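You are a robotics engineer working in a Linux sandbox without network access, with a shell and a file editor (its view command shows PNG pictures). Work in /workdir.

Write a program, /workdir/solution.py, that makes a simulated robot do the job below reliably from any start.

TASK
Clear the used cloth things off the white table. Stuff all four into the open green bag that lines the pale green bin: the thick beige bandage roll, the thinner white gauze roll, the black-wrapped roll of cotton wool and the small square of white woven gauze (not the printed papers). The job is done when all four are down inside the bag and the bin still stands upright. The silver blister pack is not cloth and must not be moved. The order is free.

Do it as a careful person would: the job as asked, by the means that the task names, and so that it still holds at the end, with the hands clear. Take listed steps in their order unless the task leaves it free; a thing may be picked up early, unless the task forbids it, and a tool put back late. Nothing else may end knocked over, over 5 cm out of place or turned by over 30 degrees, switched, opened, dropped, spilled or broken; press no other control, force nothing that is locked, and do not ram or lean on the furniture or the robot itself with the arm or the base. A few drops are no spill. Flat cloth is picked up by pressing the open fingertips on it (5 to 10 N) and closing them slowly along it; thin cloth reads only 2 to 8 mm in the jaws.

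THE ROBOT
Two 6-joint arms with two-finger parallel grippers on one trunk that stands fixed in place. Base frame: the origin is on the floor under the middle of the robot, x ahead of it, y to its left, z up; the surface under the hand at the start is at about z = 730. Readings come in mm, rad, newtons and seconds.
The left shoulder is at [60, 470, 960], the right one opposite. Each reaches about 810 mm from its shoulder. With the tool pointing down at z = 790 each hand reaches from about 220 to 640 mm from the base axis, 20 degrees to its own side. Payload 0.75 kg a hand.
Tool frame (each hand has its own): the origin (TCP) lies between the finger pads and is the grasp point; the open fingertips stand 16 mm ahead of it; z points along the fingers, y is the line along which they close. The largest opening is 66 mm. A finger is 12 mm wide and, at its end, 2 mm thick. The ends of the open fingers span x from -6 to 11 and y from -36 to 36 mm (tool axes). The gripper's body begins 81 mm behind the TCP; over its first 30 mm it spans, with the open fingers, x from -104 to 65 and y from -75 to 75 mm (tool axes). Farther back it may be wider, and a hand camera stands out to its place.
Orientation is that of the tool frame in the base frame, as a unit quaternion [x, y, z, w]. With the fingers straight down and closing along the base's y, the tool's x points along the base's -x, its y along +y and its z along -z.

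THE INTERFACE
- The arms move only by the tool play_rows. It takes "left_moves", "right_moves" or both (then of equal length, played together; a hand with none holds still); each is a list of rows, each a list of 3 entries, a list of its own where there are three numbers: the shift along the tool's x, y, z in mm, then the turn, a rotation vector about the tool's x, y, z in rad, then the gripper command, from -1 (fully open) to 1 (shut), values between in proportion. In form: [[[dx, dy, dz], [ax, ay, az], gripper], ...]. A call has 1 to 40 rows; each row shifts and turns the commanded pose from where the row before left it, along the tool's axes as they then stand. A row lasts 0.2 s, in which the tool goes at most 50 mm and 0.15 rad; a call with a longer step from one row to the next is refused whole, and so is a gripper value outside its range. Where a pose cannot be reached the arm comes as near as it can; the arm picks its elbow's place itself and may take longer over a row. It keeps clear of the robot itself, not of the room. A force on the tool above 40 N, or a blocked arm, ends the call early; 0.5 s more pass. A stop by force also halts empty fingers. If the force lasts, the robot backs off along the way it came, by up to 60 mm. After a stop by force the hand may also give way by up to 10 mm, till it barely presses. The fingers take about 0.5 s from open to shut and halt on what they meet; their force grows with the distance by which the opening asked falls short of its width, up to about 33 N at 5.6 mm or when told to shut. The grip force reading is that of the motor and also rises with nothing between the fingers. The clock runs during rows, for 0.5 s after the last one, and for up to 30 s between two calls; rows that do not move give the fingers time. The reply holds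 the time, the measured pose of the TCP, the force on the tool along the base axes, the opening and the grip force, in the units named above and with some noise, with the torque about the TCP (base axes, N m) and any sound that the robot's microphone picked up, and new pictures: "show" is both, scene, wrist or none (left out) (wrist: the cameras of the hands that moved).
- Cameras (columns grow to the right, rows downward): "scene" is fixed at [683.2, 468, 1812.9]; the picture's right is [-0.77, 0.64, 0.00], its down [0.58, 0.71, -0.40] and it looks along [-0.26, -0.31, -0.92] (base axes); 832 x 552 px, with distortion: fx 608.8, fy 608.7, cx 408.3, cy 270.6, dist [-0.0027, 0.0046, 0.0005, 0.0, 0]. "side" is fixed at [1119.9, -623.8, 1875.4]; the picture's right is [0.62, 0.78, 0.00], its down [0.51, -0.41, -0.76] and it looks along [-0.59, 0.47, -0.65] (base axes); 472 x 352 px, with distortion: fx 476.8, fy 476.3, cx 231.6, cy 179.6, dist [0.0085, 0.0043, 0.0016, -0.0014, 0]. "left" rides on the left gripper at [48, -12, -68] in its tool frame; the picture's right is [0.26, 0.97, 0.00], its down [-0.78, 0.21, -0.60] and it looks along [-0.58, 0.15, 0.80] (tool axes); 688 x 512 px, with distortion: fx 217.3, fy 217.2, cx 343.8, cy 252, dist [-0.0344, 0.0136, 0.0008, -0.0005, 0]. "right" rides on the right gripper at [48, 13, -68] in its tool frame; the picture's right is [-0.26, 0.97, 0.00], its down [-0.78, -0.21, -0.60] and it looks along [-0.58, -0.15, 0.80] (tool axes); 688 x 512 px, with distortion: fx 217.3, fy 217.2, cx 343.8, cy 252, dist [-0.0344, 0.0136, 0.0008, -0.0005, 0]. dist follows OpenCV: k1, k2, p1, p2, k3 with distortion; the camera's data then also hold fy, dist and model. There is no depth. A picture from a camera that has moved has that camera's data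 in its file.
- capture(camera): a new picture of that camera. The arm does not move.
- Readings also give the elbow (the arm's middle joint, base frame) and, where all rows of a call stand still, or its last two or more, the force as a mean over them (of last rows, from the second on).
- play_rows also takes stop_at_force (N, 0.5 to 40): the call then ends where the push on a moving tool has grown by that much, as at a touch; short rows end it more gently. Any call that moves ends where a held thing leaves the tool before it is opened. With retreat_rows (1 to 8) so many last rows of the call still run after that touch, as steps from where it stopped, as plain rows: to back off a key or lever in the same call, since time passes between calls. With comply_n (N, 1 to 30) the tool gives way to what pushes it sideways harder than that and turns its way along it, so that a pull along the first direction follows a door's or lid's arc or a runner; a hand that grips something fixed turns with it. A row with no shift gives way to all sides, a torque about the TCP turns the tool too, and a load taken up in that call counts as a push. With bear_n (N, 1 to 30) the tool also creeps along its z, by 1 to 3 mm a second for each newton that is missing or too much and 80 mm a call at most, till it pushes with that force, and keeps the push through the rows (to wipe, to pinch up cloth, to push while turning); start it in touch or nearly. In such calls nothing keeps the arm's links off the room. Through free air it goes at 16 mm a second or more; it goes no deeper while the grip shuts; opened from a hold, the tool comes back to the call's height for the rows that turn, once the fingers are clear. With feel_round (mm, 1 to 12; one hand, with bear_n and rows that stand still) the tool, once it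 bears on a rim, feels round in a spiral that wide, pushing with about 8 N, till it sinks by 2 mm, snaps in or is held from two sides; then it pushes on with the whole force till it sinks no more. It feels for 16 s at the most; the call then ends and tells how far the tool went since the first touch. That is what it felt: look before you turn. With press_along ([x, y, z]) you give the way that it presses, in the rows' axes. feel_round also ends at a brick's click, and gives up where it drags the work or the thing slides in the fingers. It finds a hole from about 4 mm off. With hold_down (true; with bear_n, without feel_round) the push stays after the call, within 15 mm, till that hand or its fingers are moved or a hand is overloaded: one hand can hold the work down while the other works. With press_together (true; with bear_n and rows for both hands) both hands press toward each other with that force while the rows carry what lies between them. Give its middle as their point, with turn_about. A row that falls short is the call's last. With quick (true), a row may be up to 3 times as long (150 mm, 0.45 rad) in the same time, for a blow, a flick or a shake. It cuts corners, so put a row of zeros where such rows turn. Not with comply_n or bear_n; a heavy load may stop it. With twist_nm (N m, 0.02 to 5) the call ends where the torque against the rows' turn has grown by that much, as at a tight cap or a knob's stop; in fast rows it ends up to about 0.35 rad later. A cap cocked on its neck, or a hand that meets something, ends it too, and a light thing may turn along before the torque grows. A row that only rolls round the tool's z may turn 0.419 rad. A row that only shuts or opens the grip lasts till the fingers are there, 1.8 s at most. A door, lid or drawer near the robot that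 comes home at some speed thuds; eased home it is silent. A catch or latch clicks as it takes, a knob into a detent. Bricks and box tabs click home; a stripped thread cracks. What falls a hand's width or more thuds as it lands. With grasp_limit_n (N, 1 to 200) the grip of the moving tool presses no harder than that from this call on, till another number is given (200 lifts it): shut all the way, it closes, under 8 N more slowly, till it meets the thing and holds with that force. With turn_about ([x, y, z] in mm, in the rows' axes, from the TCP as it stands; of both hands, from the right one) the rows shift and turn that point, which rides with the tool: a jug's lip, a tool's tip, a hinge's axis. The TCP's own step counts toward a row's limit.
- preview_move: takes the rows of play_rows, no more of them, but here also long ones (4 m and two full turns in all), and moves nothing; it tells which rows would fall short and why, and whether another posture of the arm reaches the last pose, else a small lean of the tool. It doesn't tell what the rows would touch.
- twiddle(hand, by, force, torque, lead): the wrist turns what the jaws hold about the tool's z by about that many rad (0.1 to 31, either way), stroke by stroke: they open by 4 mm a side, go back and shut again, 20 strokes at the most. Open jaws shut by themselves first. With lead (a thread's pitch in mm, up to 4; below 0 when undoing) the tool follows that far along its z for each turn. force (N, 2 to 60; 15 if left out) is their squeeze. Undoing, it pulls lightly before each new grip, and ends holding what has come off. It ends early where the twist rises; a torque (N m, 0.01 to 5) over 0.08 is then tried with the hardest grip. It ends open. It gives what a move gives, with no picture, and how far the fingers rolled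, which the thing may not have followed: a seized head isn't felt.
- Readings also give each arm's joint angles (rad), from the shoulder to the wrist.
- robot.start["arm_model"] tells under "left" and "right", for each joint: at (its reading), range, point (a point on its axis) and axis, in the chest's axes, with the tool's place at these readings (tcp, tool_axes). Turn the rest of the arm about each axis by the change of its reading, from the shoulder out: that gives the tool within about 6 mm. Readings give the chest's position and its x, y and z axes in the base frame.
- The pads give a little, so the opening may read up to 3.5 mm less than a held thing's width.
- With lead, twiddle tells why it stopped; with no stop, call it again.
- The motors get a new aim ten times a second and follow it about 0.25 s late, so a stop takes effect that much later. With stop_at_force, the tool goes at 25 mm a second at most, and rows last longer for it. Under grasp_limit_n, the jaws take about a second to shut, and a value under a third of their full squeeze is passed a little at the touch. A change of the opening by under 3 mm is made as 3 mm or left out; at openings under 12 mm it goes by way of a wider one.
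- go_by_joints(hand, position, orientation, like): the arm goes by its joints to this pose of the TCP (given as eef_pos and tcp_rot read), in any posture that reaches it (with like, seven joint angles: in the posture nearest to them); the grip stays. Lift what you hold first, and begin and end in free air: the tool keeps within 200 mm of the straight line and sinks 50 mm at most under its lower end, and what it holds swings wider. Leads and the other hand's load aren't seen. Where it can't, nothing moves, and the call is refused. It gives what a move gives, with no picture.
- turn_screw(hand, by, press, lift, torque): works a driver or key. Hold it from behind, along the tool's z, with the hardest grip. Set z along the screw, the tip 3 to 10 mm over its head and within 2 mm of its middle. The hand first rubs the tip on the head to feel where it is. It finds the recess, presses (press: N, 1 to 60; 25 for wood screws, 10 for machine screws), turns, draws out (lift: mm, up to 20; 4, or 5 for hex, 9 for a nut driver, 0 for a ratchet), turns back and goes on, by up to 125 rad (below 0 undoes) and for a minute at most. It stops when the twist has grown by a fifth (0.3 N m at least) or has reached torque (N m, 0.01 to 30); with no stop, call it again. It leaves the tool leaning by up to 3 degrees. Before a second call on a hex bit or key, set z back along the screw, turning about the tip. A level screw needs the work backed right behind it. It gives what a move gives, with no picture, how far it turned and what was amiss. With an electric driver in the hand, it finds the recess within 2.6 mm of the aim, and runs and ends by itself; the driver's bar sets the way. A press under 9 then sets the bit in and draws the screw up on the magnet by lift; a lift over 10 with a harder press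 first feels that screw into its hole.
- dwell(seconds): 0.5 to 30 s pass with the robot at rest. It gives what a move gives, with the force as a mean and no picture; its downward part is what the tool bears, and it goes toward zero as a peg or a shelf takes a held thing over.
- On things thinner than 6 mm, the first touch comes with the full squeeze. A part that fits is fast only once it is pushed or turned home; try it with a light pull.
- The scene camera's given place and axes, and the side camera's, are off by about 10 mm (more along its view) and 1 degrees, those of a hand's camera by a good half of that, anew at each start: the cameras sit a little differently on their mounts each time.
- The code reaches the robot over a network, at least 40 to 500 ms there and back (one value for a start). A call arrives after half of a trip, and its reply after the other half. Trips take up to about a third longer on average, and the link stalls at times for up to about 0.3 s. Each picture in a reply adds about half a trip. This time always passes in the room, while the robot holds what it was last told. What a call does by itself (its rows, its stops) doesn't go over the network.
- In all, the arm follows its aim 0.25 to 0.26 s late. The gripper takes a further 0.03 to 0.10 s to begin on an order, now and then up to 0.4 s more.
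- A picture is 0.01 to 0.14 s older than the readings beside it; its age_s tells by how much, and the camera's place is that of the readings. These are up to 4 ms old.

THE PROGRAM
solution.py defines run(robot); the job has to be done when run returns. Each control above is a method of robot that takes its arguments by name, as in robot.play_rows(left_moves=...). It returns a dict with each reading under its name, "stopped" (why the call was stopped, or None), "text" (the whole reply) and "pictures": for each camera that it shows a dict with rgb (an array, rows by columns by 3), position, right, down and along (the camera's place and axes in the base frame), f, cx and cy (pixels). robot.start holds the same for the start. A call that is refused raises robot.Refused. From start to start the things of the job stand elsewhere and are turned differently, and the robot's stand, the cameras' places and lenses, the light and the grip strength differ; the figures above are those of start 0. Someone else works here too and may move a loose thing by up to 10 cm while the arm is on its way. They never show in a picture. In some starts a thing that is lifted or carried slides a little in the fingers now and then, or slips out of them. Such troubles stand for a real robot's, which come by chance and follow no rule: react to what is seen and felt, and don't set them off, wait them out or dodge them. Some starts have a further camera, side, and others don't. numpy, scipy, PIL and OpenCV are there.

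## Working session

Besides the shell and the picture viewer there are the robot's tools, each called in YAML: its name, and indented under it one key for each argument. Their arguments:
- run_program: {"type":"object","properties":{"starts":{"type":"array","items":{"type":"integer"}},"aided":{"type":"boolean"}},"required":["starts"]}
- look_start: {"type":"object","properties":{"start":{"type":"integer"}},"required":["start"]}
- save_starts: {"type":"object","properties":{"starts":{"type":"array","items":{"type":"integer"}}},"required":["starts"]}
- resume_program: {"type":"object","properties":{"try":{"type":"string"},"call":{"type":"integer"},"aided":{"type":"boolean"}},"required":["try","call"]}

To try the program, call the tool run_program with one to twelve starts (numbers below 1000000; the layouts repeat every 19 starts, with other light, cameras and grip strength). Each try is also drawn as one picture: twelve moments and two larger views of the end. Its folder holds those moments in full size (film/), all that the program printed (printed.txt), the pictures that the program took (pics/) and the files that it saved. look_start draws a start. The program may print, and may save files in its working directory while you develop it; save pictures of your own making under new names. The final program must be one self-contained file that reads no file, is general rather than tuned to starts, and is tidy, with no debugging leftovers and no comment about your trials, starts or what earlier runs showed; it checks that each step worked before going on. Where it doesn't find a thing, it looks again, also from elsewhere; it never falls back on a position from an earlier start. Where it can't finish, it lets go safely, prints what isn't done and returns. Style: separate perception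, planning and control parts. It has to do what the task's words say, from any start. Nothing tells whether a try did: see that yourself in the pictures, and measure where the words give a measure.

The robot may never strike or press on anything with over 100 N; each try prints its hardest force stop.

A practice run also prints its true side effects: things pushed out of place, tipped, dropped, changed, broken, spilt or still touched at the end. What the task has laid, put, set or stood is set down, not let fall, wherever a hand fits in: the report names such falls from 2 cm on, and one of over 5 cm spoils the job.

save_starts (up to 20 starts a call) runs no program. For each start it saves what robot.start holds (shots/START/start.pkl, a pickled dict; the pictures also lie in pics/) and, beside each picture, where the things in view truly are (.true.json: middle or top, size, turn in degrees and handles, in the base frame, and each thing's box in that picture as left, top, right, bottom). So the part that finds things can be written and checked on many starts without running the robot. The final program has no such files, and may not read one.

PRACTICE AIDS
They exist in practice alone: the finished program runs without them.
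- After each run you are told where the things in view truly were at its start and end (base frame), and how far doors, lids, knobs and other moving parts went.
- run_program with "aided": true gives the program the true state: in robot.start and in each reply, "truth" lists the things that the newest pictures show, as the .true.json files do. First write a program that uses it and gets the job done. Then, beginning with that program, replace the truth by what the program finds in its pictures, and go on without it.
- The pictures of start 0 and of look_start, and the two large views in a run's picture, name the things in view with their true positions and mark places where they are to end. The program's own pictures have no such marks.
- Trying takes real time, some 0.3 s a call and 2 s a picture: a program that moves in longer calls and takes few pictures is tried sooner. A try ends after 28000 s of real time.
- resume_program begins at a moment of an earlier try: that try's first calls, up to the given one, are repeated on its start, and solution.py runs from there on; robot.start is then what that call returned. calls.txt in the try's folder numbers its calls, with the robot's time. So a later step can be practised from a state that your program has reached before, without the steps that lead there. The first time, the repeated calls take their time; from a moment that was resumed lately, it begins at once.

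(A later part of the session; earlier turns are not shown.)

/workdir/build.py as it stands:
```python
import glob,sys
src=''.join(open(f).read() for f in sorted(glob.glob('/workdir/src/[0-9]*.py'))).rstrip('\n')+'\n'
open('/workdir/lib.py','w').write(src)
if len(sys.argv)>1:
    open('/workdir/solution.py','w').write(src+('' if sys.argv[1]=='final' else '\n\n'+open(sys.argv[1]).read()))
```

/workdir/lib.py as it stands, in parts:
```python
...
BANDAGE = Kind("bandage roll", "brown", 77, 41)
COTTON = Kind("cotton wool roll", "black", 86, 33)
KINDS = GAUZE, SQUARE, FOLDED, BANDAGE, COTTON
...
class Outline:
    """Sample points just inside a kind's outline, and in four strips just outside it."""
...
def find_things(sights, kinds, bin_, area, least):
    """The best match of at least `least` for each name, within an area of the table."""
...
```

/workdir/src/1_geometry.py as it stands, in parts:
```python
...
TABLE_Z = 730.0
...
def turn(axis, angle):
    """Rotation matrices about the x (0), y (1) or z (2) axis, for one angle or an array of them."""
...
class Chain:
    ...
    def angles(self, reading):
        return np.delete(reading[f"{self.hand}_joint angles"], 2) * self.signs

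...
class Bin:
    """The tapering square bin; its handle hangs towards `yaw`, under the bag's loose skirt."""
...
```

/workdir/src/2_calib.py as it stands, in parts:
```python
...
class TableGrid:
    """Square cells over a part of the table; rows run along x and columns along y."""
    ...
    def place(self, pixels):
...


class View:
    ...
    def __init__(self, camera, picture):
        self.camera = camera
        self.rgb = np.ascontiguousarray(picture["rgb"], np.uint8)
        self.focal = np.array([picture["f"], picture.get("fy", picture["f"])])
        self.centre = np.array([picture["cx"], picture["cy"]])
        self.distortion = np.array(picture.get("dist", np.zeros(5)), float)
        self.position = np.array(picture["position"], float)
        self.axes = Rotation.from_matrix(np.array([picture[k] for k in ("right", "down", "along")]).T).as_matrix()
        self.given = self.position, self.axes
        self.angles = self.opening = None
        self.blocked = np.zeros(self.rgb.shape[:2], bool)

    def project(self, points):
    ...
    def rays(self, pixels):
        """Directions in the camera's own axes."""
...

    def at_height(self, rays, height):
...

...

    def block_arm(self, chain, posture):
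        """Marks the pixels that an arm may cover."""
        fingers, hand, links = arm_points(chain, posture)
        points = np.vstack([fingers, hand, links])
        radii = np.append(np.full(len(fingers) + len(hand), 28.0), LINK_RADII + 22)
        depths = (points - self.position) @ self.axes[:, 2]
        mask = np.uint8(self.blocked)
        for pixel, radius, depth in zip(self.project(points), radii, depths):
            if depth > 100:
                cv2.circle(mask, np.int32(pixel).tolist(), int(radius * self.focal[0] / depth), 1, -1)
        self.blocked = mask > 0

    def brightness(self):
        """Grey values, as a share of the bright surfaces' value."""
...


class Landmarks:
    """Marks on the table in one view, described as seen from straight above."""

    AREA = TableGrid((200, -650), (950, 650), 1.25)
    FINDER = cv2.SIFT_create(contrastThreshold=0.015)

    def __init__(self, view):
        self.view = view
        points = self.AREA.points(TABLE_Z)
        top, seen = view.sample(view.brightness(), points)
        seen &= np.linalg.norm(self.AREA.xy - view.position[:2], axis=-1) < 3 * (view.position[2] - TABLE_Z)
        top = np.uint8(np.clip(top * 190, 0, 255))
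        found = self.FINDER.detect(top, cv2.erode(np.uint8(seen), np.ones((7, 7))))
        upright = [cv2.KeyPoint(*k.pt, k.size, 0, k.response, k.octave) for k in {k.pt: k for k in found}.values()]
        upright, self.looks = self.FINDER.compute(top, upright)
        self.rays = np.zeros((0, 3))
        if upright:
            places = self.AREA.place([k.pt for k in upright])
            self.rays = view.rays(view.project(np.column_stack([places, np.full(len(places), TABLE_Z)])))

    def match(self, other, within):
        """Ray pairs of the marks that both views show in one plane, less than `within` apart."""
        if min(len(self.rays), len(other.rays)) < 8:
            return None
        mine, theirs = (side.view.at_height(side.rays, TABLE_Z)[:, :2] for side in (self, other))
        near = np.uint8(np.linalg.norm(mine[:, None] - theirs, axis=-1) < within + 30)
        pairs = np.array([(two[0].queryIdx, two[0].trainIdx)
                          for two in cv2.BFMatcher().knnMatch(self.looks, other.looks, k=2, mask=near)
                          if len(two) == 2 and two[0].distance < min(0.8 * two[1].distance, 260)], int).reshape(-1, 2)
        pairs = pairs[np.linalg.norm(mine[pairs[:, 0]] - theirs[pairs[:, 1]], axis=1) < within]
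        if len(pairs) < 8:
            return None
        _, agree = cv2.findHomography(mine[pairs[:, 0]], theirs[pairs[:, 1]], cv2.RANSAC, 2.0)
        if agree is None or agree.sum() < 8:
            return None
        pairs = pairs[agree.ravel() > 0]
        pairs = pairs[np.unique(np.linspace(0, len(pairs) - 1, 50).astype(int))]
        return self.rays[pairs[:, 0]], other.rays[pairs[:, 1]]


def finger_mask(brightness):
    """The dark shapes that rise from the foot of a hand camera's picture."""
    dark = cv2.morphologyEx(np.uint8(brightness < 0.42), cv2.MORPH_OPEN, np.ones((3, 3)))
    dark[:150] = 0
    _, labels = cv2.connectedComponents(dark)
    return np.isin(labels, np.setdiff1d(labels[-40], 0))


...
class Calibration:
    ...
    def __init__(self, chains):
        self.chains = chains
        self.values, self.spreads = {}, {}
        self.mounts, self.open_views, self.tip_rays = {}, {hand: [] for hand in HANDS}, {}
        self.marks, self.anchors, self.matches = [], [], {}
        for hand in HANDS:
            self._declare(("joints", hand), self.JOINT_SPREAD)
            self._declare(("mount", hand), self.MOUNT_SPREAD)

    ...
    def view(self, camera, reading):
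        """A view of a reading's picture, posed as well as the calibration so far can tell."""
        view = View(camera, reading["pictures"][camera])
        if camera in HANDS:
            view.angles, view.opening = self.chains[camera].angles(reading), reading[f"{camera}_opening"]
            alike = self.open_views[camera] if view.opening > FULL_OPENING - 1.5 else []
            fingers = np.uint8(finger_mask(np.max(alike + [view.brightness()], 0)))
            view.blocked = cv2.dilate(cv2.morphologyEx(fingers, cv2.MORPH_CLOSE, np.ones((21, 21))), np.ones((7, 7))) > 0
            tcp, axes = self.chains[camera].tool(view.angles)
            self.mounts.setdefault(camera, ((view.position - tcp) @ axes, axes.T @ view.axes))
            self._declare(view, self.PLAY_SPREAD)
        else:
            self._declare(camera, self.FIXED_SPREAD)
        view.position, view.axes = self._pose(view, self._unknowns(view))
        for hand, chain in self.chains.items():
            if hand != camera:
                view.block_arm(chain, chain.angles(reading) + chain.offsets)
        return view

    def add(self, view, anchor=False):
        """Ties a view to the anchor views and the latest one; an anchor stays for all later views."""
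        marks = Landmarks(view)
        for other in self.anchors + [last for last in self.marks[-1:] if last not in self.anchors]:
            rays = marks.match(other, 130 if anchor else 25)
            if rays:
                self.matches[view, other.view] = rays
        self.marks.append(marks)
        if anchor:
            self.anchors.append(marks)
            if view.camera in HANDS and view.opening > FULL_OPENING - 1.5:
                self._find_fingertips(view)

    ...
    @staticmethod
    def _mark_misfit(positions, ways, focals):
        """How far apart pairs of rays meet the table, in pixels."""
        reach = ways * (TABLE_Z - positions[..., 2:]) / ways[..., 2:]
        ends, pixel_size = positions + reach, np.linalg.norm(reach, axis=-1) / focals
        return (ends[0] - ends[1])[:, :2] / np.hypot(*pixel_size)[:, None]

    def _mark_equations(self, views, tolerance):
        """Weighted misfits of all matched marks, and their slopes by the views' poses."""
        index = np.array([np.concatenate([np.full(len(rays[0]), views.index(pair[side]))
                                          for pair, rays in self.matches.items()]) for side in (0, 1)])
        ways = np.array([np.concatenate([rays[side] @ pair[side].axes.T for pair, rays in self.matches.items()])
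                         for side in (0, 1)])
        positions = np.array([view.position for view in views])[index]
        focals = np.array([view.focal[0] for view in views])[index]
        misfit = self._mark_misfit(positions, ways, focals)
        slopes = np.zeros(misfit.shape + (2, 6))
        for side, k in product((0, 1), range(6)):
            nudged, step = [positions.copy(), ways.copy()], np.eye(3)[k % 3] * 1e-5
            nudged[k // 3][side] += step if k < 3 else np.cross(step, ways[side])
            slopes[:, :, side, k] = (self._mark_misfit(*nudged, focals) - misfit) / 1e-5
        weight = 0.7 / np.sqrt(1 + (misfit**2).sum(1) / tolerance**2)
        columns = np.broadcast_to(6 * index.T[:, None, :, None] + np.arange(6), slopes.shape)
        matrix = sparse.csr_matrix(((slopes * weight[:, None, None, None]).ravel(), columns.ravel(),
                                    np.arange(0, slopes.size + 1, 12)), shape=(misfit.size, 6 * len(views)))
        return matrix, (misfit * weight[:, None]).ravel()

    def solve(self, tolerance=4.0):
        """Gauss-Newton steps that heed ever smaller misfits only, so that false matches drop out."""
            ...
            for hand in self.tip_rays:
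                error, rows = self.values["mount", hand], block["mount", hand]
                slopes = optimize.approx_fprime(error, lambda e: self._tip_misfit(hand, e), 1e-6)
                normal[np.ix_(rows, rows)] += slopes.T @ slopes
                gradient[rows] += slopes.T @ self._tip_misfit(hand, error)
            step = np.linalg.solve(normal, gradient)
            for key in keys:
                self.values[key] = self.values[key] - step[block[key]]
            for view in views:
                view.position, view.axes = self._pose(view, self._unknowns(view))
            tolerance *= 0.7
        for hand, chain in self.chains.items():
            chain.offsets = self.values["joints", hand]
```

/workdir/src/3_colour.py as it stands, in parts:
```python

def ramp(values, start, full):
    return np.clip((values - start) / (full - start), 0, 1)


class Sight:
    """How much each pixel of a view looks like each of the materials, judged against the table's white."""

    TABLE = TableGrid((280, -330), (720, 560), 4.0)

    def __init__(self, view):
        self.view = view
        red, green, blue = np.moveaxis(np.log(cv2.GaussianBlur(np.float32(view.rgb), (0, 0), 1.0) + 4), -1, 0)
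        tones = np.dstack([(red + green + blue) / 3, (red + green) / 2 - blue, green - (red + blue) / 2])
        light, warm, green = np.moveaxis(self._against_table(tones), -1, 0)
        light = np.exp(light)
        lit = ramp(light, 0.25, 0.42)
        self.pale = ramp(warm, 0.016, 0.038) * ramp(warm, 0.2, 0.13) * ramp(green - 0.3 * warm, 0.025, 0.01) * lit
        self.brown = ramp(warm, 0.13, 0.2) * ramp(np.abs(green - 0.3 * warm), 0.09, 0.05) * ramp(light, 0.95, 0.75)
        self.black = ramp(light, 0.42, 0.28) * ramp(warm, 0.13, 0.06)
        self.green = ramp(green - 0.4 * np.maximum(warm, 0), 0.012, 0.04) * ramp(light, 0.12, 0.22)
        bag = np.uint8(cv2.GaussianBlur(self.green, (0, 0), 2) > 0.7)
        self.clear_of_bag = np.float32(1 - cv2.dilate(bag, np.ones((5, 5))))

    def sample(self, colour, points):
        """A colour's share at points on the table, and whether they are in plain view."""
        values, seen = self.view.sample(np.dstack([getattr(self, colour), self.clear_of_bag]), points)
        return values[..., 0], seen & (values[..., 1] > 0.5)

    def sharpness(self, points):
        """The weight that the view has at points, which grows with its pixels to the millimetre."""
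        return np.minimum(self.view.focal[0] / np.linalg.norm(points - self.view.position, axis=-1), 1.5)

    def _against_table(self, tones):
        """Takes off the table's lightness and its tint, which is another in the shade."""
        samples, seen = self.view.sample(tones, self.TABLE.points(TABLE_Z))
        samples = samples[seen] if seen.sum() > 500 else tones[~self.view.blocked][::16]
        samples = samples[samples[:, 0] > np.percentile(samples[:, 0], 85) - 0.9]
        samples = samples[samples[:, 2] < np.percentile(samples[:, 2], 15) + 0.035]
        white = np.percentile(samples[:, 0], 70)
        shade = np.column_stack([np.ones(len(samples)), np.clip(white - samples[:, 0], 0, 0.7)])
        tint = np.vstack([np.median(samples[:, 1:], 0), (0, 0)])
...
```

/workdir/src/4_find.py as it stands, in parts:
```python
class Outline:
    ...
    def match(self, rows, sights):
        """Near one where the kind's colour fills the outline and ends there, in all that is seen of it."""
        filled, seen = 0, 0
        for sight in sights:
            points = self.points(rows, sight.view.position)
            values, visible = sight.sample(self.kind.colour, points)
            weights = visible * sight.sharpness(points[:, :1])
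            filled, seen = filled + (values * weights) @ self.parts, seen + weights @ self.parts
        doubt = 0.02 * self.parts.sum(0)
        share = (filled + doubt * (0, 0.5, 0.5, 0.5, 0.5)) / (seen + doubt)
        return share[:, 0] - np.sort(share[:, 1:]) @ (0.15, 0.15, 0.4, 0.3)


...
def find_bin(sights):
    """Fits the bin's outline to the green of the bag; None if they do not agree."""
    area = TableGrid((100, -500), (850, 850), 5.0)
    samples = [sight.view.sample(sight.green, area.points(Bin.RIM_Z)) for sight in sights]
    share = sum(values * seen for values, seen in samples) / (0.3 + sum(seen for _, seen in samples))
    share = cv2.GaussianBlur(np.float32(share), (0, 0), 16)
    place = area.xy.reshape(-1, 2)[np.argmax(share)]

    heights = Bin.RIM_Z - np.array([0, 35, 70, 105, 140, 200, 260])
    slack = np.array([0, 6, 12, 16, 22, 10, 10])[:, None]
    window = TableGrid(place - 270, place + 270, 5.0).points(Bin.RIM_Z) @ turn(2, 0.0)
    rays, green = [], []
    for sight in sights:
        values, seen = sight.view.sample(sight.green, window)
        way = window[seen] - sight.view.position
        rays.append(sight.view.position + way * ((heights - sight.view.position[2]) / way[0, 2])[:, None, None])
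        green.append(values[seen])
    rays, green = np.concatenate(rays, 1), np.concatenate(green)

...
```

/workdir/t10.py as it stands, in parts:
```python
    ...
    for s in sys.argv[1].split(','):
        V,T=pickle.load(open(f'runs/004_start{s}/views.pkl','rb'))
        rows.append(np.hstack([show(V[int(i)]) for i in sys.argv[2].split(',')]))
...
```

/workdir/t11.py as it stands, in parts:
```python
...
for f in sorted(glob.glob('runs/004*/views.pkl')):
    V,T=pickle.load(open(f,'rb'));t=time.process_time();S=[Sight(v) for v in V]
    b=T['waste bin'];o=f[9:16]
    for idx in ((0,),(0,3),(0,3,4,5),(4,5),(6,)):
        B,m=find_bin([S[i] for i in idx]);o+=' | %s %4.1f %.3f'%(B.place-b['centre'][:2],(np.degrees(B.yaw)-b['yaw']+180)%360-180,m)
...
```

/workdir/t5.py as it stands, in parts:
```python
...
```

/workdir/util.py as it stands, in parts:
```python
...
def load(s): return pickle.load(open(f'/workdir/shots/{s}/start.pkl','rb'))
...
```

View /workdir/v/a.png

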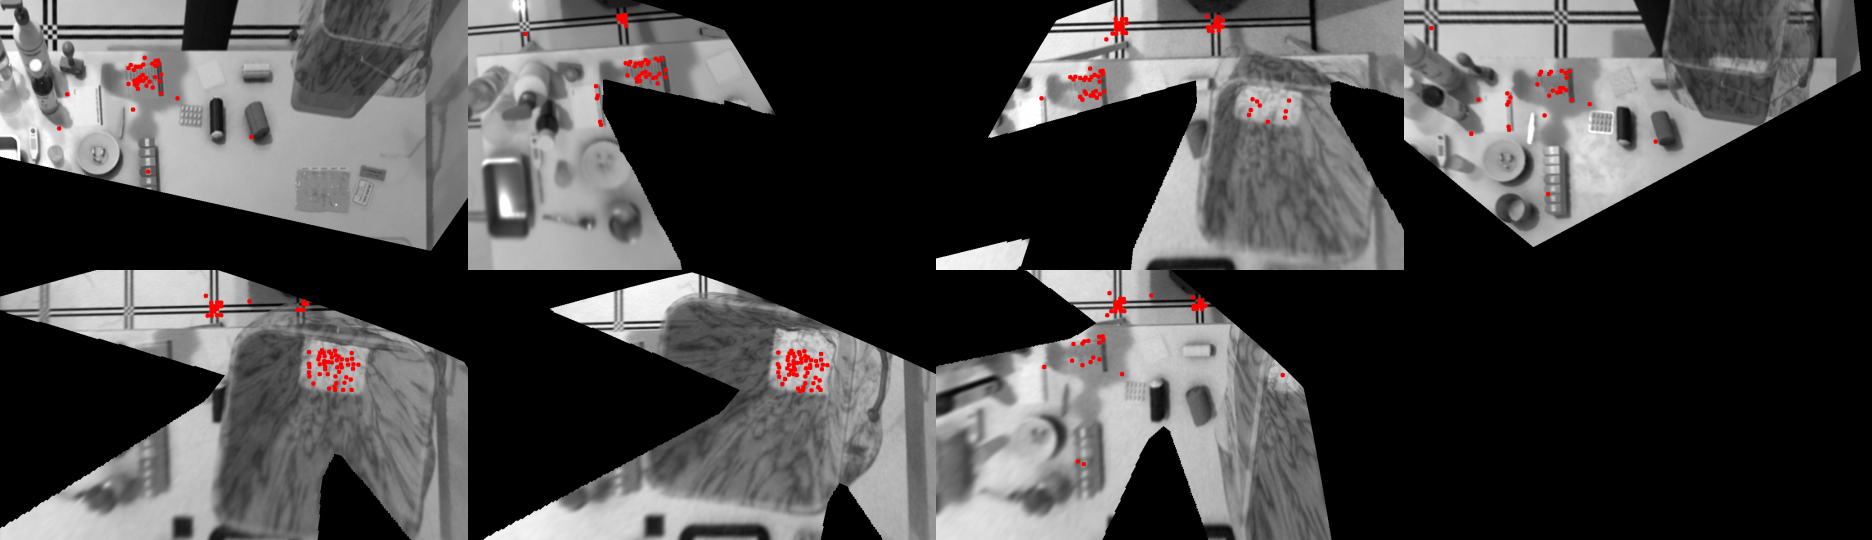

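```bash
cd /workdir && python3 - <<'EOF'
s=open('src/2_calib.py').read()
a=s.index("class Landmarks:");b=s.index("def finger_mask")
s=s[:a]+'''class Landmarks:
    """Marks on the table and on the bag's floor in one view, described as seen from straight above."""

    AREA = TableGrid((260, -650), (950, 650), 1.25)
    FINDER = cv2.SIFT_create(contrastThreshold=0.012)

    def __init__(self, view):
        self.view = view
        points = self.AREA.points(TABLE_Z)
        top, seen = view.sample(view.brightness(), points)
        seen &= np.linalg.norm(self.AREA.xy - view.position[:2], axis=-1) < 3 * (view.position[2] - TABLE_Z)
        # Black lines belong to the room's floor or to things that stand out of the table's plane.
        usable = cv2.erode(np.uint8(seen), np.ones((7, 7))) & cv2.erode(np.uint8(~seen | (top > 0.3)), np.ones((21, 21)))
        top = np.uint8(np.clip(top * 190, 0, 255))
        found = self.FINDER.detect(top, usable)
        upright = [cv2.KeyPoint(*k.pt, k.size, 0, k.response, k.octave) for k in {k.pt: k for k in found}.values()]
        upright, self.looks = self.FINDER.compute(top, upright)
        self.rays, self.heights = np.zeros((0, 3)), np.zeros(0)
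        if upright:
            places = np.column_stack([self.AREA.place([k.pt for k in upright]), np.full(len(upright), TABLE_Z)])
            self.rays = view.rays(view.project(places))
            in_bag = view.sample(cv2.blur(view.colours.green, (9, 9)), places[None])[0][0] > 0.8
            self.heights = np.where(in_bag, Bin.FLOOR_Z, TABLE_Z)

    def match(self, other, within):
        """Both views' rays to the marks that they show in one level plane, and the marks' heights."""
        if min(len(self.rays), len(other.rays)) < 8:
            return None
        mine, theirs = (side.view.at_height(side.rays, TABLE_Z)[:, :2] for side in (self, other))
        near = np.uint8(np.linalg.norm(mine[:, None] - theirs, axis=-1) < within + 30)
        pairs = np.array([(two[0].queryIdx, two[0].trainIdx)
                          for two in cv2.BFMatcher().knnMatch(self.looks, other.looks, k=2, mask=near)
                          if len(two) == 2 and two[0].distance < min(0.8 * two[1].distance, 260)], int).reshape(-1, 2)
        pairs = pairs[np.linalg.norm(mine[pairs[:, 0]] - theirs[pairs[:, 1]], axis=1) < within]
        if len(pairs) < 8:
            return None
        warp, agree = cv2.estimateAffine2D(mine[pairs[:, 0]], theirs[pairs[:, 1]], ransacReprojThreshold=2 + within / 40)
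        if warp is None or agree.sum() < 7 or np.abs(warp[:, :2] - np.eye(2)).max() > 0.04 + within / 800:
            return None
        pairs = pairs[agree.ravel() > 0]
        pairs = pairs[np.unique(np.linspace(0, len(pairs) - 1, 50).astype(int))]
        return self.rays[pairs[:, 0]], other.rays[pairs[:, 1]], self.heights[pairs[:, 0]]


'''+s[b:]
s=s.replace('''            rays = marks.match(other, 130 if anchor else 25)
''','''            rays = marks.match(other, 130 if anchor and other.view.camera != view.camera else 25)
''')
s=s.replace('''    def _mark_misfit(positions, ways, focals):
        """How far apart pairs of rays meet the table, in pixels."""
        reach = ways * (TABLE_Z - positions[..., 2:]) / ways[..., 2:]''','''    def _mark_misfit(positions, ways, focals, heights):
        """How far apart pairs of rays meet their marks' level, in pixels."""
        reach = ways * (heights[:, None] - positions[..., 2:]) / ways[..., 2:]''')
s=s.replace('''        misfit = self._mark_misfit(positions, ways, focals)
''','''        heights = np.concatenate([match[2] for match in self.matches.values()])
        misfit = self._mark_misfit(positions, ways, focals, heights)
''').replace("self._mark_misfit(*nudged, focals)","self._mark_misfit(*nudged, focals, heights)")
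s=s.replace('''                view.block_arm(chain, chain.angles(reading) + chain.offsets)
''','''                view.block_arm(chain, chain.angles(reading) + chain.offsets)
        view.colours = Colours(view, self.tints.get(camera))
        self.tints[camera] = view.colours.tint
''').replace("self.marks, self.anchors, self.matches = [], [], {}","self.marks, self.anchors, self.matches, self.tints = [], [], {}, {}")
s=s.replace("self.angles = self.opening = None","self.angles = self.opening = self.colours = None")
s=s.replace('''    def block_arm(self''','''    def colour_at(self, colour, points):
        """A colour's share at points on the table, and each point's weight: nil if hidden, more if near."""
        values, seen = self.sample(np.dstack([getattr(self.colours, colour), self.colours.bag]), points)
        sharpness = np.minimum(self.focal[0] / np.linalg.norm(points - self.position, axis=-1), 1.5)
        return values[..., 0], sharpness * (seen & (values[..., 1] < 0.5))

    def block_arm(self''')
a=s.index("class Landmarks:")
s=s[:a]+'''def ramp(values, start, full):
    return np.clip((values - start) / (full - start), 0, 1)


class Colours:
    """How much each pixel of a view looks like each of the materials, judged against the table's white."""

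    TABLE = TableGrid((280, -330), (720, 560), 4.0)

    def __init__(self, view, known_tint=None):
        red, green, blue = np.moveaxis(np.log(cv2.GaussianBlur(np.float32(view.rgb), (0, 0), 1.0) + 4), -1, 0)
        tones = np.dstack([(red + green + blue) / 3, (red + green) / 2 - blue, green - (red + blue) / 2])
        samples, seen = view.sample(tones, self.TABLE.points(TABLE_Z))
        self.tint = self._table_tint(samples[seen], known_tint) if seen.any() else known_tint
        white, in_light, by_shade = self.tint
        shade = np.clip(white - tones[..., :1], 0, 0.7)
        light = np.exp(tones[..., 0] - white)
        warm, green = np.moveaxis(np.float32(tones[..., 1:] - in_light - shade * by_shade), -1, 0)
        self.pale = (ramp(warm, 0.016, 0.038) * ramp(warm, 0.2, 0.13) * ramp(green - 0.3 * warm, 0.025, 0.01)
                     * ramp(light, 0.25, 0.42))
        self.brown = ramp(warm, 0.13, 0.2) * ramp(np.abs(green - 0.3 * warm), 0.09, 0.05) * ramp(light, 0.95, 0.75)
        self.black = ramp(light, 0.42, 0.28) * ramp(warm, 0.13, 0.06)
        self.green = ramp(green - 0.4 * np.maximum(warm, 0), 0.012, 0.04) * ramp(light, 0.12, 0.22)
        self.bag = cv2.dilate(np.float32(cv2.GaussianBlur(self.green, (0, 0), 2) > 0.7), np.ones((5, 5)))

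    @staticmethod
    def _table_tint(samples, known):
        """The table's lightness, its tint in the light, and how shade changes that."""
        if known is None:
            samples = samples[samples[:, 0] > np.percentile(samples[:, 0], 85) - 0.9]
            samples = samples[samples[:, 2] < np.percentile(samples[:, 2], 15) + 0.035]
        else:
            samples = samples[(samples[:, 0] > known[0] - 1) & (np.abs(samples[:, 2] - known[1][1]) < 0.02)]
            if len(samples) < 1500:
                return known
        white = float(np.percentile(samples[:, 0], 70))
        shade = np.column_stack([np.ones(len(samples)), np.clip(white - samples[:, 0], 0, 0.7)])
        tint = np.vstack([np.median(samples[:, 1:], 0), (0, 0)])
        for tolerance in (0.03, 0.02, 0.012, 0.012):
            weights = 1 / (1 + ((samples[:, 1:] - shade @ tint)**2).sum(1) / tolerance**2)**2
            weighted = shade.T * weights
            tint = np.linalg.solve(weighted @ shade + np.diag([0, 0.002 * weights.sum()]), weighted @ samples[:, 1:])
        return white, tint[0], tint[1]


'''+s[a:]
open('src/2_calib.py','w').write(s)
s=open('src/4_find.py').read()
s=s.replace('''        for sight in sights:
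            points = self.points(rows, sight.view.position)
            values, visible = sight.sample(self.kind.colour, points)
            weights = visible * sight.sharpness(points[:, :1])
''','''        for view in views:
            values, weights = view.colour_at(self.kind.colour, self.points(rows, view.position))
''').replace('''        for sight in sights:
            values, visible = sight.sample(kind.colour, points)
            weights = visible * sight.sharpness(points)
''','''        for view in views:
            values, weights = view.colour_at(kind.colour, points)
''').replace("sight.view.","view.").replace("sight.green","view.colours.green").replace("sights","views").replace("for sight in","for view in").replace(" @ turn(2, 0.0)","")
open('src/4_find.py','w').write(s)
EOF
rm src/3_colour.py; python3 build.py; sed -i 's/S=\[Sight(v) for v in V\]/S=V/; s/for idx in ((0,),(0,3),(0,3,4,5),(4,5),(6,))/for idx in ((0,),(0,4,5,7),(4,5,7),(6,))/' t11.py; export OMP_NUM_THREADS=1; python3 t5.py | cut -c1-150 | grep -v '  r dq'; python3 t11.py
```

```text
004_start11 t 10 [425, 324, 368, 107, 267, 200, 276, 229, 216, 229, 157, 37, 0, 229] scene moved [ 7.6 -4.4 -6. ]
   l dq [ 1.2 -0.4  0.  -3.8  0.3 -2.3] mnt [ 4.7  2.4 -6.8] True play [0.8 0.4 0.6] [0.1 0.1 0.1] e0 [-5.2 -3.7  2.8] e [-3.8 -4.3  2.4]
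004_start14 t 10 [183, 188, 367, 182, 231, 181, 242, 171, 151, 146, 79, 14, 0, 155] scene moved [ 1.5  0.2 -4. ]
   l dq [ 0.4 -0.   0.3  0.8 -2.  -2.2] mnt [2.6 0.5 3.3] True play [0.3 0.3 0.4] [0.1 0.1 0.1] e0 [ 8.3  0.4 -0.7] e [ 7.8  2.4 -1.3]
004_start19 t 9 [203, 274, 328, 158, 240, 184, 166, 98, 221, 87, 75, 11, 0, 171] scene moved [-3.   0.2  3.6]
   l dq [ 1.1 -0.1  0.1 -2.2  2.5 -1.5] mnt [ 1.  -3.4 -3.8] True play [0.4 0.3 0.4] [0.1 0.2 0.1] e0 [-6.4  6.8  0.6] e [-8.8  2.9  0. ]
004_start20 t 9 [167, 139, 333, 101, 234, 146, 158, 159, 191, 173, 83, 9, 0, 149] scene moved [ 1.6 -2.7 -1.9]
   l dq [-0.4 -0.4  0.1  0.2 -2.2 -0.5] mnt [ 1.1 -2.9  3.3] True play [0.4 0.3 0.4] [0.2 0.1 0.2] e0 [ 3.7 -5.3  2.2] e [ 5.8 -3.6  2. ]
004_start23 t 6 [216, 173, 277, 258, 219, 179, 177, 61, 204, 144, 72, 0, 0, 140] scene moved [-1.3  1.5 -3.1]
   l dq [ 0.3  0.3 -0.4  1.1  1.   2.5] mnt [-1.6 -3.1 -9.1] True play [0.4 0.6 0.3] [0.1 0.1 0.1] e0 [2.4 4.8 0.7] e [0.1 5.9 0.2]
004_start26 t 6 [196, 182, 294, 72, 206, 125, 109, 46, 188, 194, 93, 0, 0, 199] scene moved [-1.4  0.1  5.3]
   l dq [-0.4 -0.1  0.3  3.   2.3 -1.3] mnt [-0.4 -1.8  2.5] True play [0.3 0.2 0.4] [0.2 0.  0.1] e0 [-0.6 11.3 -0.2] e [-6.8  9.9 -0.5]
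004_start27 t 8 [57, 91, 210, 105, 149, 121, 123, 75, 165, 201, 113, 67, 0, 141] scene moved [ 1.8  4.7 -2.8]
   l dq [ 0.4 -0.3  0.3  0.   1.5  1.4] mnt [-4.6 -3.5  9.9] True play [0.3 0.3 0.7] [0.3 0.  0.1] e0 [-3.1  6.6  1.7] e [-6.   3.9  0.6]
004_start29 t 8 [107, 146, 230, 78, 155, 121, 123, 75, 164, 149, 89, 30, 0, 127] scene moved [ 2.8  0.8 -0.1]
   l dq [-1.9  0.  -0.2  4.8 -2.5 -1.8] mnt [-2.   4.9  3.3] True play [0.2 0.3 0.5] [0.1 0.1 0.1] e0 [ 8.8 -4.2  1.9] e [ 9.9 -1.8  1.6]
004_start3/ t 9 [244, 291, 429, 134, 233, 157, 256, 185, 228, 67, 42, 0, 0, 212] scene moved [2.1 3.6 0.2]
   l dq [-0.3  0.1 -0.3  2.   1.8  2.3] mnt [ 9.9 -5.2 -7.3] True play [0.5 0.4 0.4] [0.1 0.1 0.1] e0 [-0.4  6.6  0.8] e [-2.   6.4  0.5]
004_start35 t 10 [230, 137, 246, 105, 229, 159, 170, 61, 177, 158, 66, 0, 0, 152] scene moved [2.1 6.5 6.6]
   l dq [-1.2  0.4 -0.5  3.5 -1.1 -0.8] mnt [-4.1 -2.   2.3] True play [0.2 0.3 0.5] [0.1 0.1 0. ] e0 [ 7.9 -0.1  0.8] e [ 6.3  0.1 -0. ]
004_start37 t 9 [119, 96, 124, 85, 112, 111, 129, 72, 153, 116, 66, 0, 0, 127] scene moved [-0.2  1.   0.2]
   l dq [ 0.5 -0.1 -0.6 -1.1  1.5  1.8] mnt [-5.9  6.5 -2. ] True play [0.3 0.2 0.4] [0.1 0.1 0.1] e0 [-3.7  3.   3.8] e [-3.5  1.1  4.1]
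004_start51 t 6 [120, 161, 233, 69, 171, 151, 216, 130, 196, 173, 94, 28, 0, 150] scene moved [-0.7  0.7  2.5]
   l dq [ 0.8 -0.6  0.4 -3.  -0.   3.1] mnt [4.  0.  2.2] True play [0.6 0.4 0.2] [0.1 0.1 0.1] e0 [-5.3 -1.   2.2] e [-4.5 -4.6  1.8]
start11 | [16.9  1.7]  4.7 0.008 | [ 4.1 -2.9]  0.3 0.043 | [ 3.8 -2.5]  0.1 0.056 | [ 4.3 -2. ] -177.8 0.039 t 3.1
       | [-1.6 -2.4]    0 0.89 | [-0.6 -2.9]   -1 0.89 | [-1.3 -3.1]   -4 0.92 | [5.4 1.2]   -1 0.75 t 1.5
start14 | [4.3 3.5] -0.7 0.009 | [10.7  2.7]  0.0 0.044 | [13.1  1.9]  0.2 0.059 | [11.4  4. ] -88.7 0.042 t 3.1
       | [11.1  3.1]   -1 0.90 | [10.5  2.6]   -1 0.95 | [9.6 3.6]   -1 0.97 | [14.4  6.5]    1 0.70 t 1.4
start19 | [-12.   -1.3]  1.2 0.052 | [-6.9 -0.9] -0.8 0.057 | [-4.9 -1.3] -0.7 0.054 | [-5.8  0.7] 179.4 0.044 t 3.4
       | [-4.9  0.9]    0 0.80 | [-5.5 -1.7]   -1 0.94 | [-4.8  3.9]    0 0.96 | [-3.4 12.3]   -1 0.77 t 1.4
start20 | [ 1.3 -1.8] -1.7 0.018 | [ 7.4 -0.8] -0.4 0.053 | [12.5 -1.6]  0.8 0.064 | [11.7 -1.4] -2.3 0.042 t 3.2
       | [ 6.9 -1.8]   -0 0.94 | [ 6.5 -1.5]    1 0.89 | [9.6 0.9]    0 0.96 | [13.1  9.2]    0 0.73 t 1.4
start23 | [-5.6  4.4] -0.3 0.036 | [1.  2.9] -0.3 0.047 | [3.6 2. ] -0.3 0.048 | [3.9 2.8] 90.8 0.025 t 2.9
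       | [1.2 2.3]   -0 0.90 | [0.7 1.8]    1 0.92 | [0.5 3.1]    0 0.97 | [4.3 5.7]    1 0.74 t 1.1
start26 | [-11.9   8.2] -1.8 0.023 | [-5.6  6.1]  0.1 0.037 | [-3.9  5.6] -0.1 0.042 | [-5.1  6.5] 90.9 0.027 t 2.9
       | [-4.4  6.5]   -0 0.91 | [-5.3  5.7]   -1 0.79 | [-7.3  7. ]    0 0.96 | [-8.5  9.6]   -4 0.76 t 1.4
start27 | [5.7 7.3] -0.8 0.029 | [1.7 1. ]  0.9 0.050 | [0.7 0.4]  0.5 0.063 | [-0.1  0.5] 90.4 0.044 t 2.7
       | [0.7 1.2]   -0 0.91 | [-0.5  0.8]    1 0.87 | [1.1 2.8]    0 0.94 | [3.9 1.9]   -0 0.79 t 1.2
start29 | [2.1 0.1] -2.2 0.013 | [10.3 -0.2] -2.4 0.047 | [13.2 -0.4] -1.5 0.059 | [10.7  1.5] -91.7 0.045 t 2.6
       | [5.  1.9]   -1 0.94 | [6.1 0.7]   -0 0.91 | [4.7 1.3]   -1 0.97 | [9.8 6.7]    6 0.68 t 1.1
start3/ | [-6.  -1.7]  0.1 0.019 | [-1.4 -1. ]  0.5 0.039 | [ 0.3 -0.7]  0.2 0.047 | [0.1 2.5]  0.4 0.044 t 2.5
       | [-1.3  1.8]   -0 0.91 | [-1.8 -1.2]    0 0.92 | [-3.   1.6]    0 0.94 | [ 2.6 11.1]    1 0.68 t 0.9
start35 | [3.6 0.7]  0.7 0.031 | [ 9.7 -0.6] -0.1 0.045 | [10.7 -0.8] -89.5 0.050 | [8.2 1.1] 89.4 0.038 t 2.3
       | [5.2 1. ]   -1 0.86 | [6.4 0.5]    0 0.92 | [6.  1.8]    0 0.93 | [2.8 6.7]   -4 0.72 t 1.1
start37 | [-3.8 -5.3] -0.7 0.014 | [ 1.1 -5. ]  1.1 0.050 | [ 3.2 -5.4]  1.0 0.070 | [ 2.9 -1.7]  1.7 0.053 t 2.5
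       | [ 2.  -2.7]   -1 0.89 | [-0.3 -2.1]    1 0.85 | [ 3.6 -1. ]    0 0.92 | [ 6.3 -0.5]    1 0.68 t 1.1
start51 | [ 2.6 -5.5] -88.8 0.017 | [-0.6 -4.5] -1.1 0.036 | [ 0.3 -3.6]  0.0 0.056 | [ 0.8 -3.7] -178.7 0.038 t 2.5
       | [-2.4 -2.9]   -1 0.91 | [-2.4 -2.6]   -0 0.86 | [-2.7 -3.4]    0 0.91 | [-7.7  2.4]   -0 0.73 t 1.1
```

```bash
cd /workdir && export OMP_NUM_THREADS=1; cat > t12.py <<'EOF'
from lib import *
import pickle,sys
np.set_printoptions(suppress=True,precision=1,linewidth=200)
ims=[]
for s in (19,3,20,29,51,26):
    V,T=pickle.load(open(f'runs/004_start{s}/views.pkl','rb'));b=T['waste bin'];B=Bin(np.array(b['centre'][:2]),np.radians(b['yaw']))
    c=np.array(T['cotton wool roll']['centre'][:2]);row=[]
    for i in (0,7,9,12):
        v=V[i];F=find_things([v],[COTTON],B,TableGrid(c-100,c+100,4.),0.1);x=F.get(COTTON.name)
        G=TableGrid(c-(70,50),c+(70,50),.55);im,_=v.sample(v.rgb,G.points(746.5));im=np.uint8(np.clip(im[...,::-1]*(200/np.percentile(v.rgb,92)),0,255)).copy()
        e,_=v.sample(v.colours.black,G.points(746.5));im2=cv2.cvtColor(np.uint8(e*255),8)
        if x:
            P=Outline(COTTON).points(np.array([[*x.place,x.yaw]]),v.position)[0][:35]
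            for p in v.at_height(v.rays(v.project(P)),746.5): cv2.circle(im,tuple(((p[:2]-G.low)/.55).astype(int)[::-1].tolist()),1,(0,0,255),-1)
            cv2.putText(im,'%s %.2f'%(x.place-c,x.score),(2,14),0,.45,(0,120,255),1)
        row+= [im,im2]
    ims.append(np.hstack(row))
cv2.imwrite('v/a.png',np.vstack(ims[:4]))
EOF
python3 t12.py
```

```text
(no output)
```

View /workdir/v/a.png

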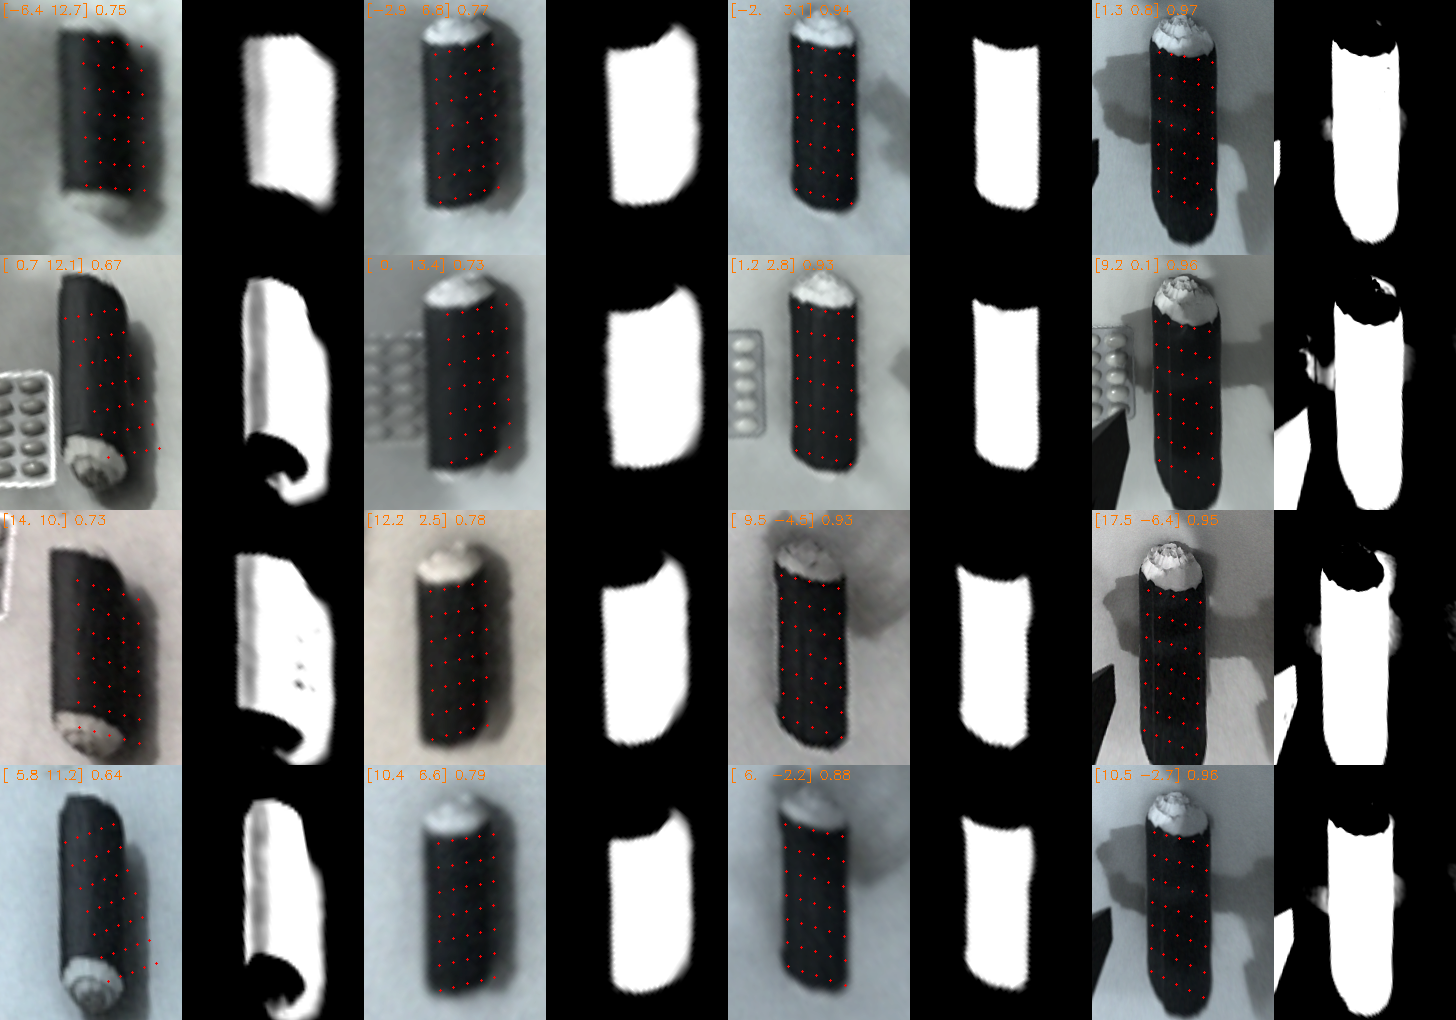

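```bash
cd /workdir && export OMP_NUM_THREADS=1; python3 - <<'EOF'
from lib import *
import pickle
np.set_printoptions(suppress=True,precision=0,linewidth=220)
for s in (19,3,20,29,51,26,37,11):
    V,T=pickle.load(open(f'runs/004_start{s}/views.pkl','rb'))
    c=np.array(T['cotton wool roll']['centre'][:2])
    for i in (0,7):
        v=V[i];r,g,b=np.moveaxis(np.log(cv2.GaussianBlur(np.float32(v.rgb),(0,0),1.)+4),-1,0);w,t0,t1=v.colours.tint
        L=np.exp((r+g+b)/3-w);W=(r+g)/2-b-t0[0];G=TableGrid(c-(20,28),c+(20,44),4.)
        p=[v.sample(np.float32(x),G.points(746.5))[0] for x in (L,W)]
        print('%2d %d'%(s,i),' '.join('%3.0f/%-3.0f'%(100*a,100*b) for a,b in zip(p[0].mean(0),p[1].mean(0))),'sd %.0f'%(100*p[1][:,7].std()),'t1 %.2f'%t1[0])
EOF
```

```text
19 0  66/2    64/2    56/2    42/1    33/-2   32/-4   29/-5   23/-7   17/-8   13/-8   11/-6   10/-3   12/-2   17/-2   23/-2   32/-1   45/-0   67/-0  sd 1 t1 0.03
19 7  71/2    71/2    64/1    40/-1   26/-4   25/-5   23/-5   20/-5   17/-7   15/-9   14/-9   13/-8   15/-5   19/-2   24/0    33/2    50/0    78/-0  sd 1 t1 0.03
 3 0  66/0    83/-0   75/-0   35/-2   33/-4   35/-4   31/-4   23/-4   18/-6   15/-6   13/-5   12/-3   17/-0   20/0    29/0    44/0    75/0    92/0   sd 1 t1 0.00
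 3 7  58/2    52/2    45/1    34/-1   24/-4   23/-5   22/-5   20/-7   17/-8   15/-9   14/-8   12/-6   13/-4   15/-2   20/0    27/1    39/1    67/1   sd 1 t1 0.02
20 0  99/0    82/-0   39/-1   33/-3   33/-3   28/-3   21/-3   15/-3   13/-5   11/-3   10/3    11/3    14/1    17/1    25/1    37/1    61/0    85/0   sd 3 t1 0.02
20 7  94/-0   84/-0   48/-0   24/-1   22/-3   21/-3   18/-4   16/-7   14/-6   12/-3   11/-1   15/1    19/2    25/3    38/1    66/0    83/0    87/1   sd 1 t1 0.02
29 0  98/-1   95/-0   86/0    37/-4   32/-5   34/-5   31/-5   24/-6   18/-9   16/-9   14/-8   15/-7   25/-1   33/-1   44/-1   72/0    87/0    91/0   sd 2 t1 -0.00
29 7  93/-0   90/0    77/0    45/-1   24/-4   21/-5   20/-6   18/-10  15/-11  13/-10  12/-8   12/-4   16/-2   22/0    30/-0   47/0    72/0    83/0   sd 2 t1 0.02
51 0  56/0    50/-1   21/-6   22/-7   28/-6   28/-6   23/-7   25/-6   21/-8   18/-10  17/-10  33/-4   80/0    93/0    93/0    93/1    93/1    92/1   sd 0 t1 0.00
51 7  96/0    85/0    52/0    26/-0   23/-2   21/-3   18/-4   16/-5   14/-5   13/-3   12/-1   15/1    20/2    26/3    37/2    63/1    81/0    86/0   sd 1 t1 0.02
26 0  78/1    69/1    61/1    60/0    43/-1   21/-0   22/-3   25/-4   23/-4   23/-5   21/-5   18/-6   16/-5   23/1    60/1    89/0    93/1    93/1   sd 1 t1 0.00
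26 7 101/0    98/1    96/0    89/-0   58/-0   27/-1   21/-3   21/-4   18/-5   16/-6   15/-5   13/-3   12/-0   16/0    22/1    28/1    36/2    60/1   sd 0 t1 0.01
37 0  84/0    75/0    34/-2   21/-6   28/-5   32/-5   27/-5   22/-7   17/-9   14/-9   17/-3   36/-0   53/1    82/1    90/1    93/1    95/1    95/1   sd 1 t1 -0.00
37 7  93/1    82/0    50/0    24/-1   21/-5   20/-3   17/-1   15/-4   13/-5   12/-4   12/-5   15/-2   18/2    24/5    36/3    62/0    81/0    87/1   sd 5 t1 0.02
11 0  89/0    83/-0   40/-1   22/-3   22/-3   21/-4   18/-6   16/-8   14/-7   13/-5   12/-1   18/-1   23/0    30/1    42/1    72/0    83/0    87/1   sd 1 t1 0.00
11 7  89/0    78/-0   39/-0   22/-1   22/-2   21/-3   18/-4   15/-7   13/-6   12/-5   13/-2   17/0    22/2    29/3    49/1    76/1    83/1    86/0   sd 2 t1 0.03
```

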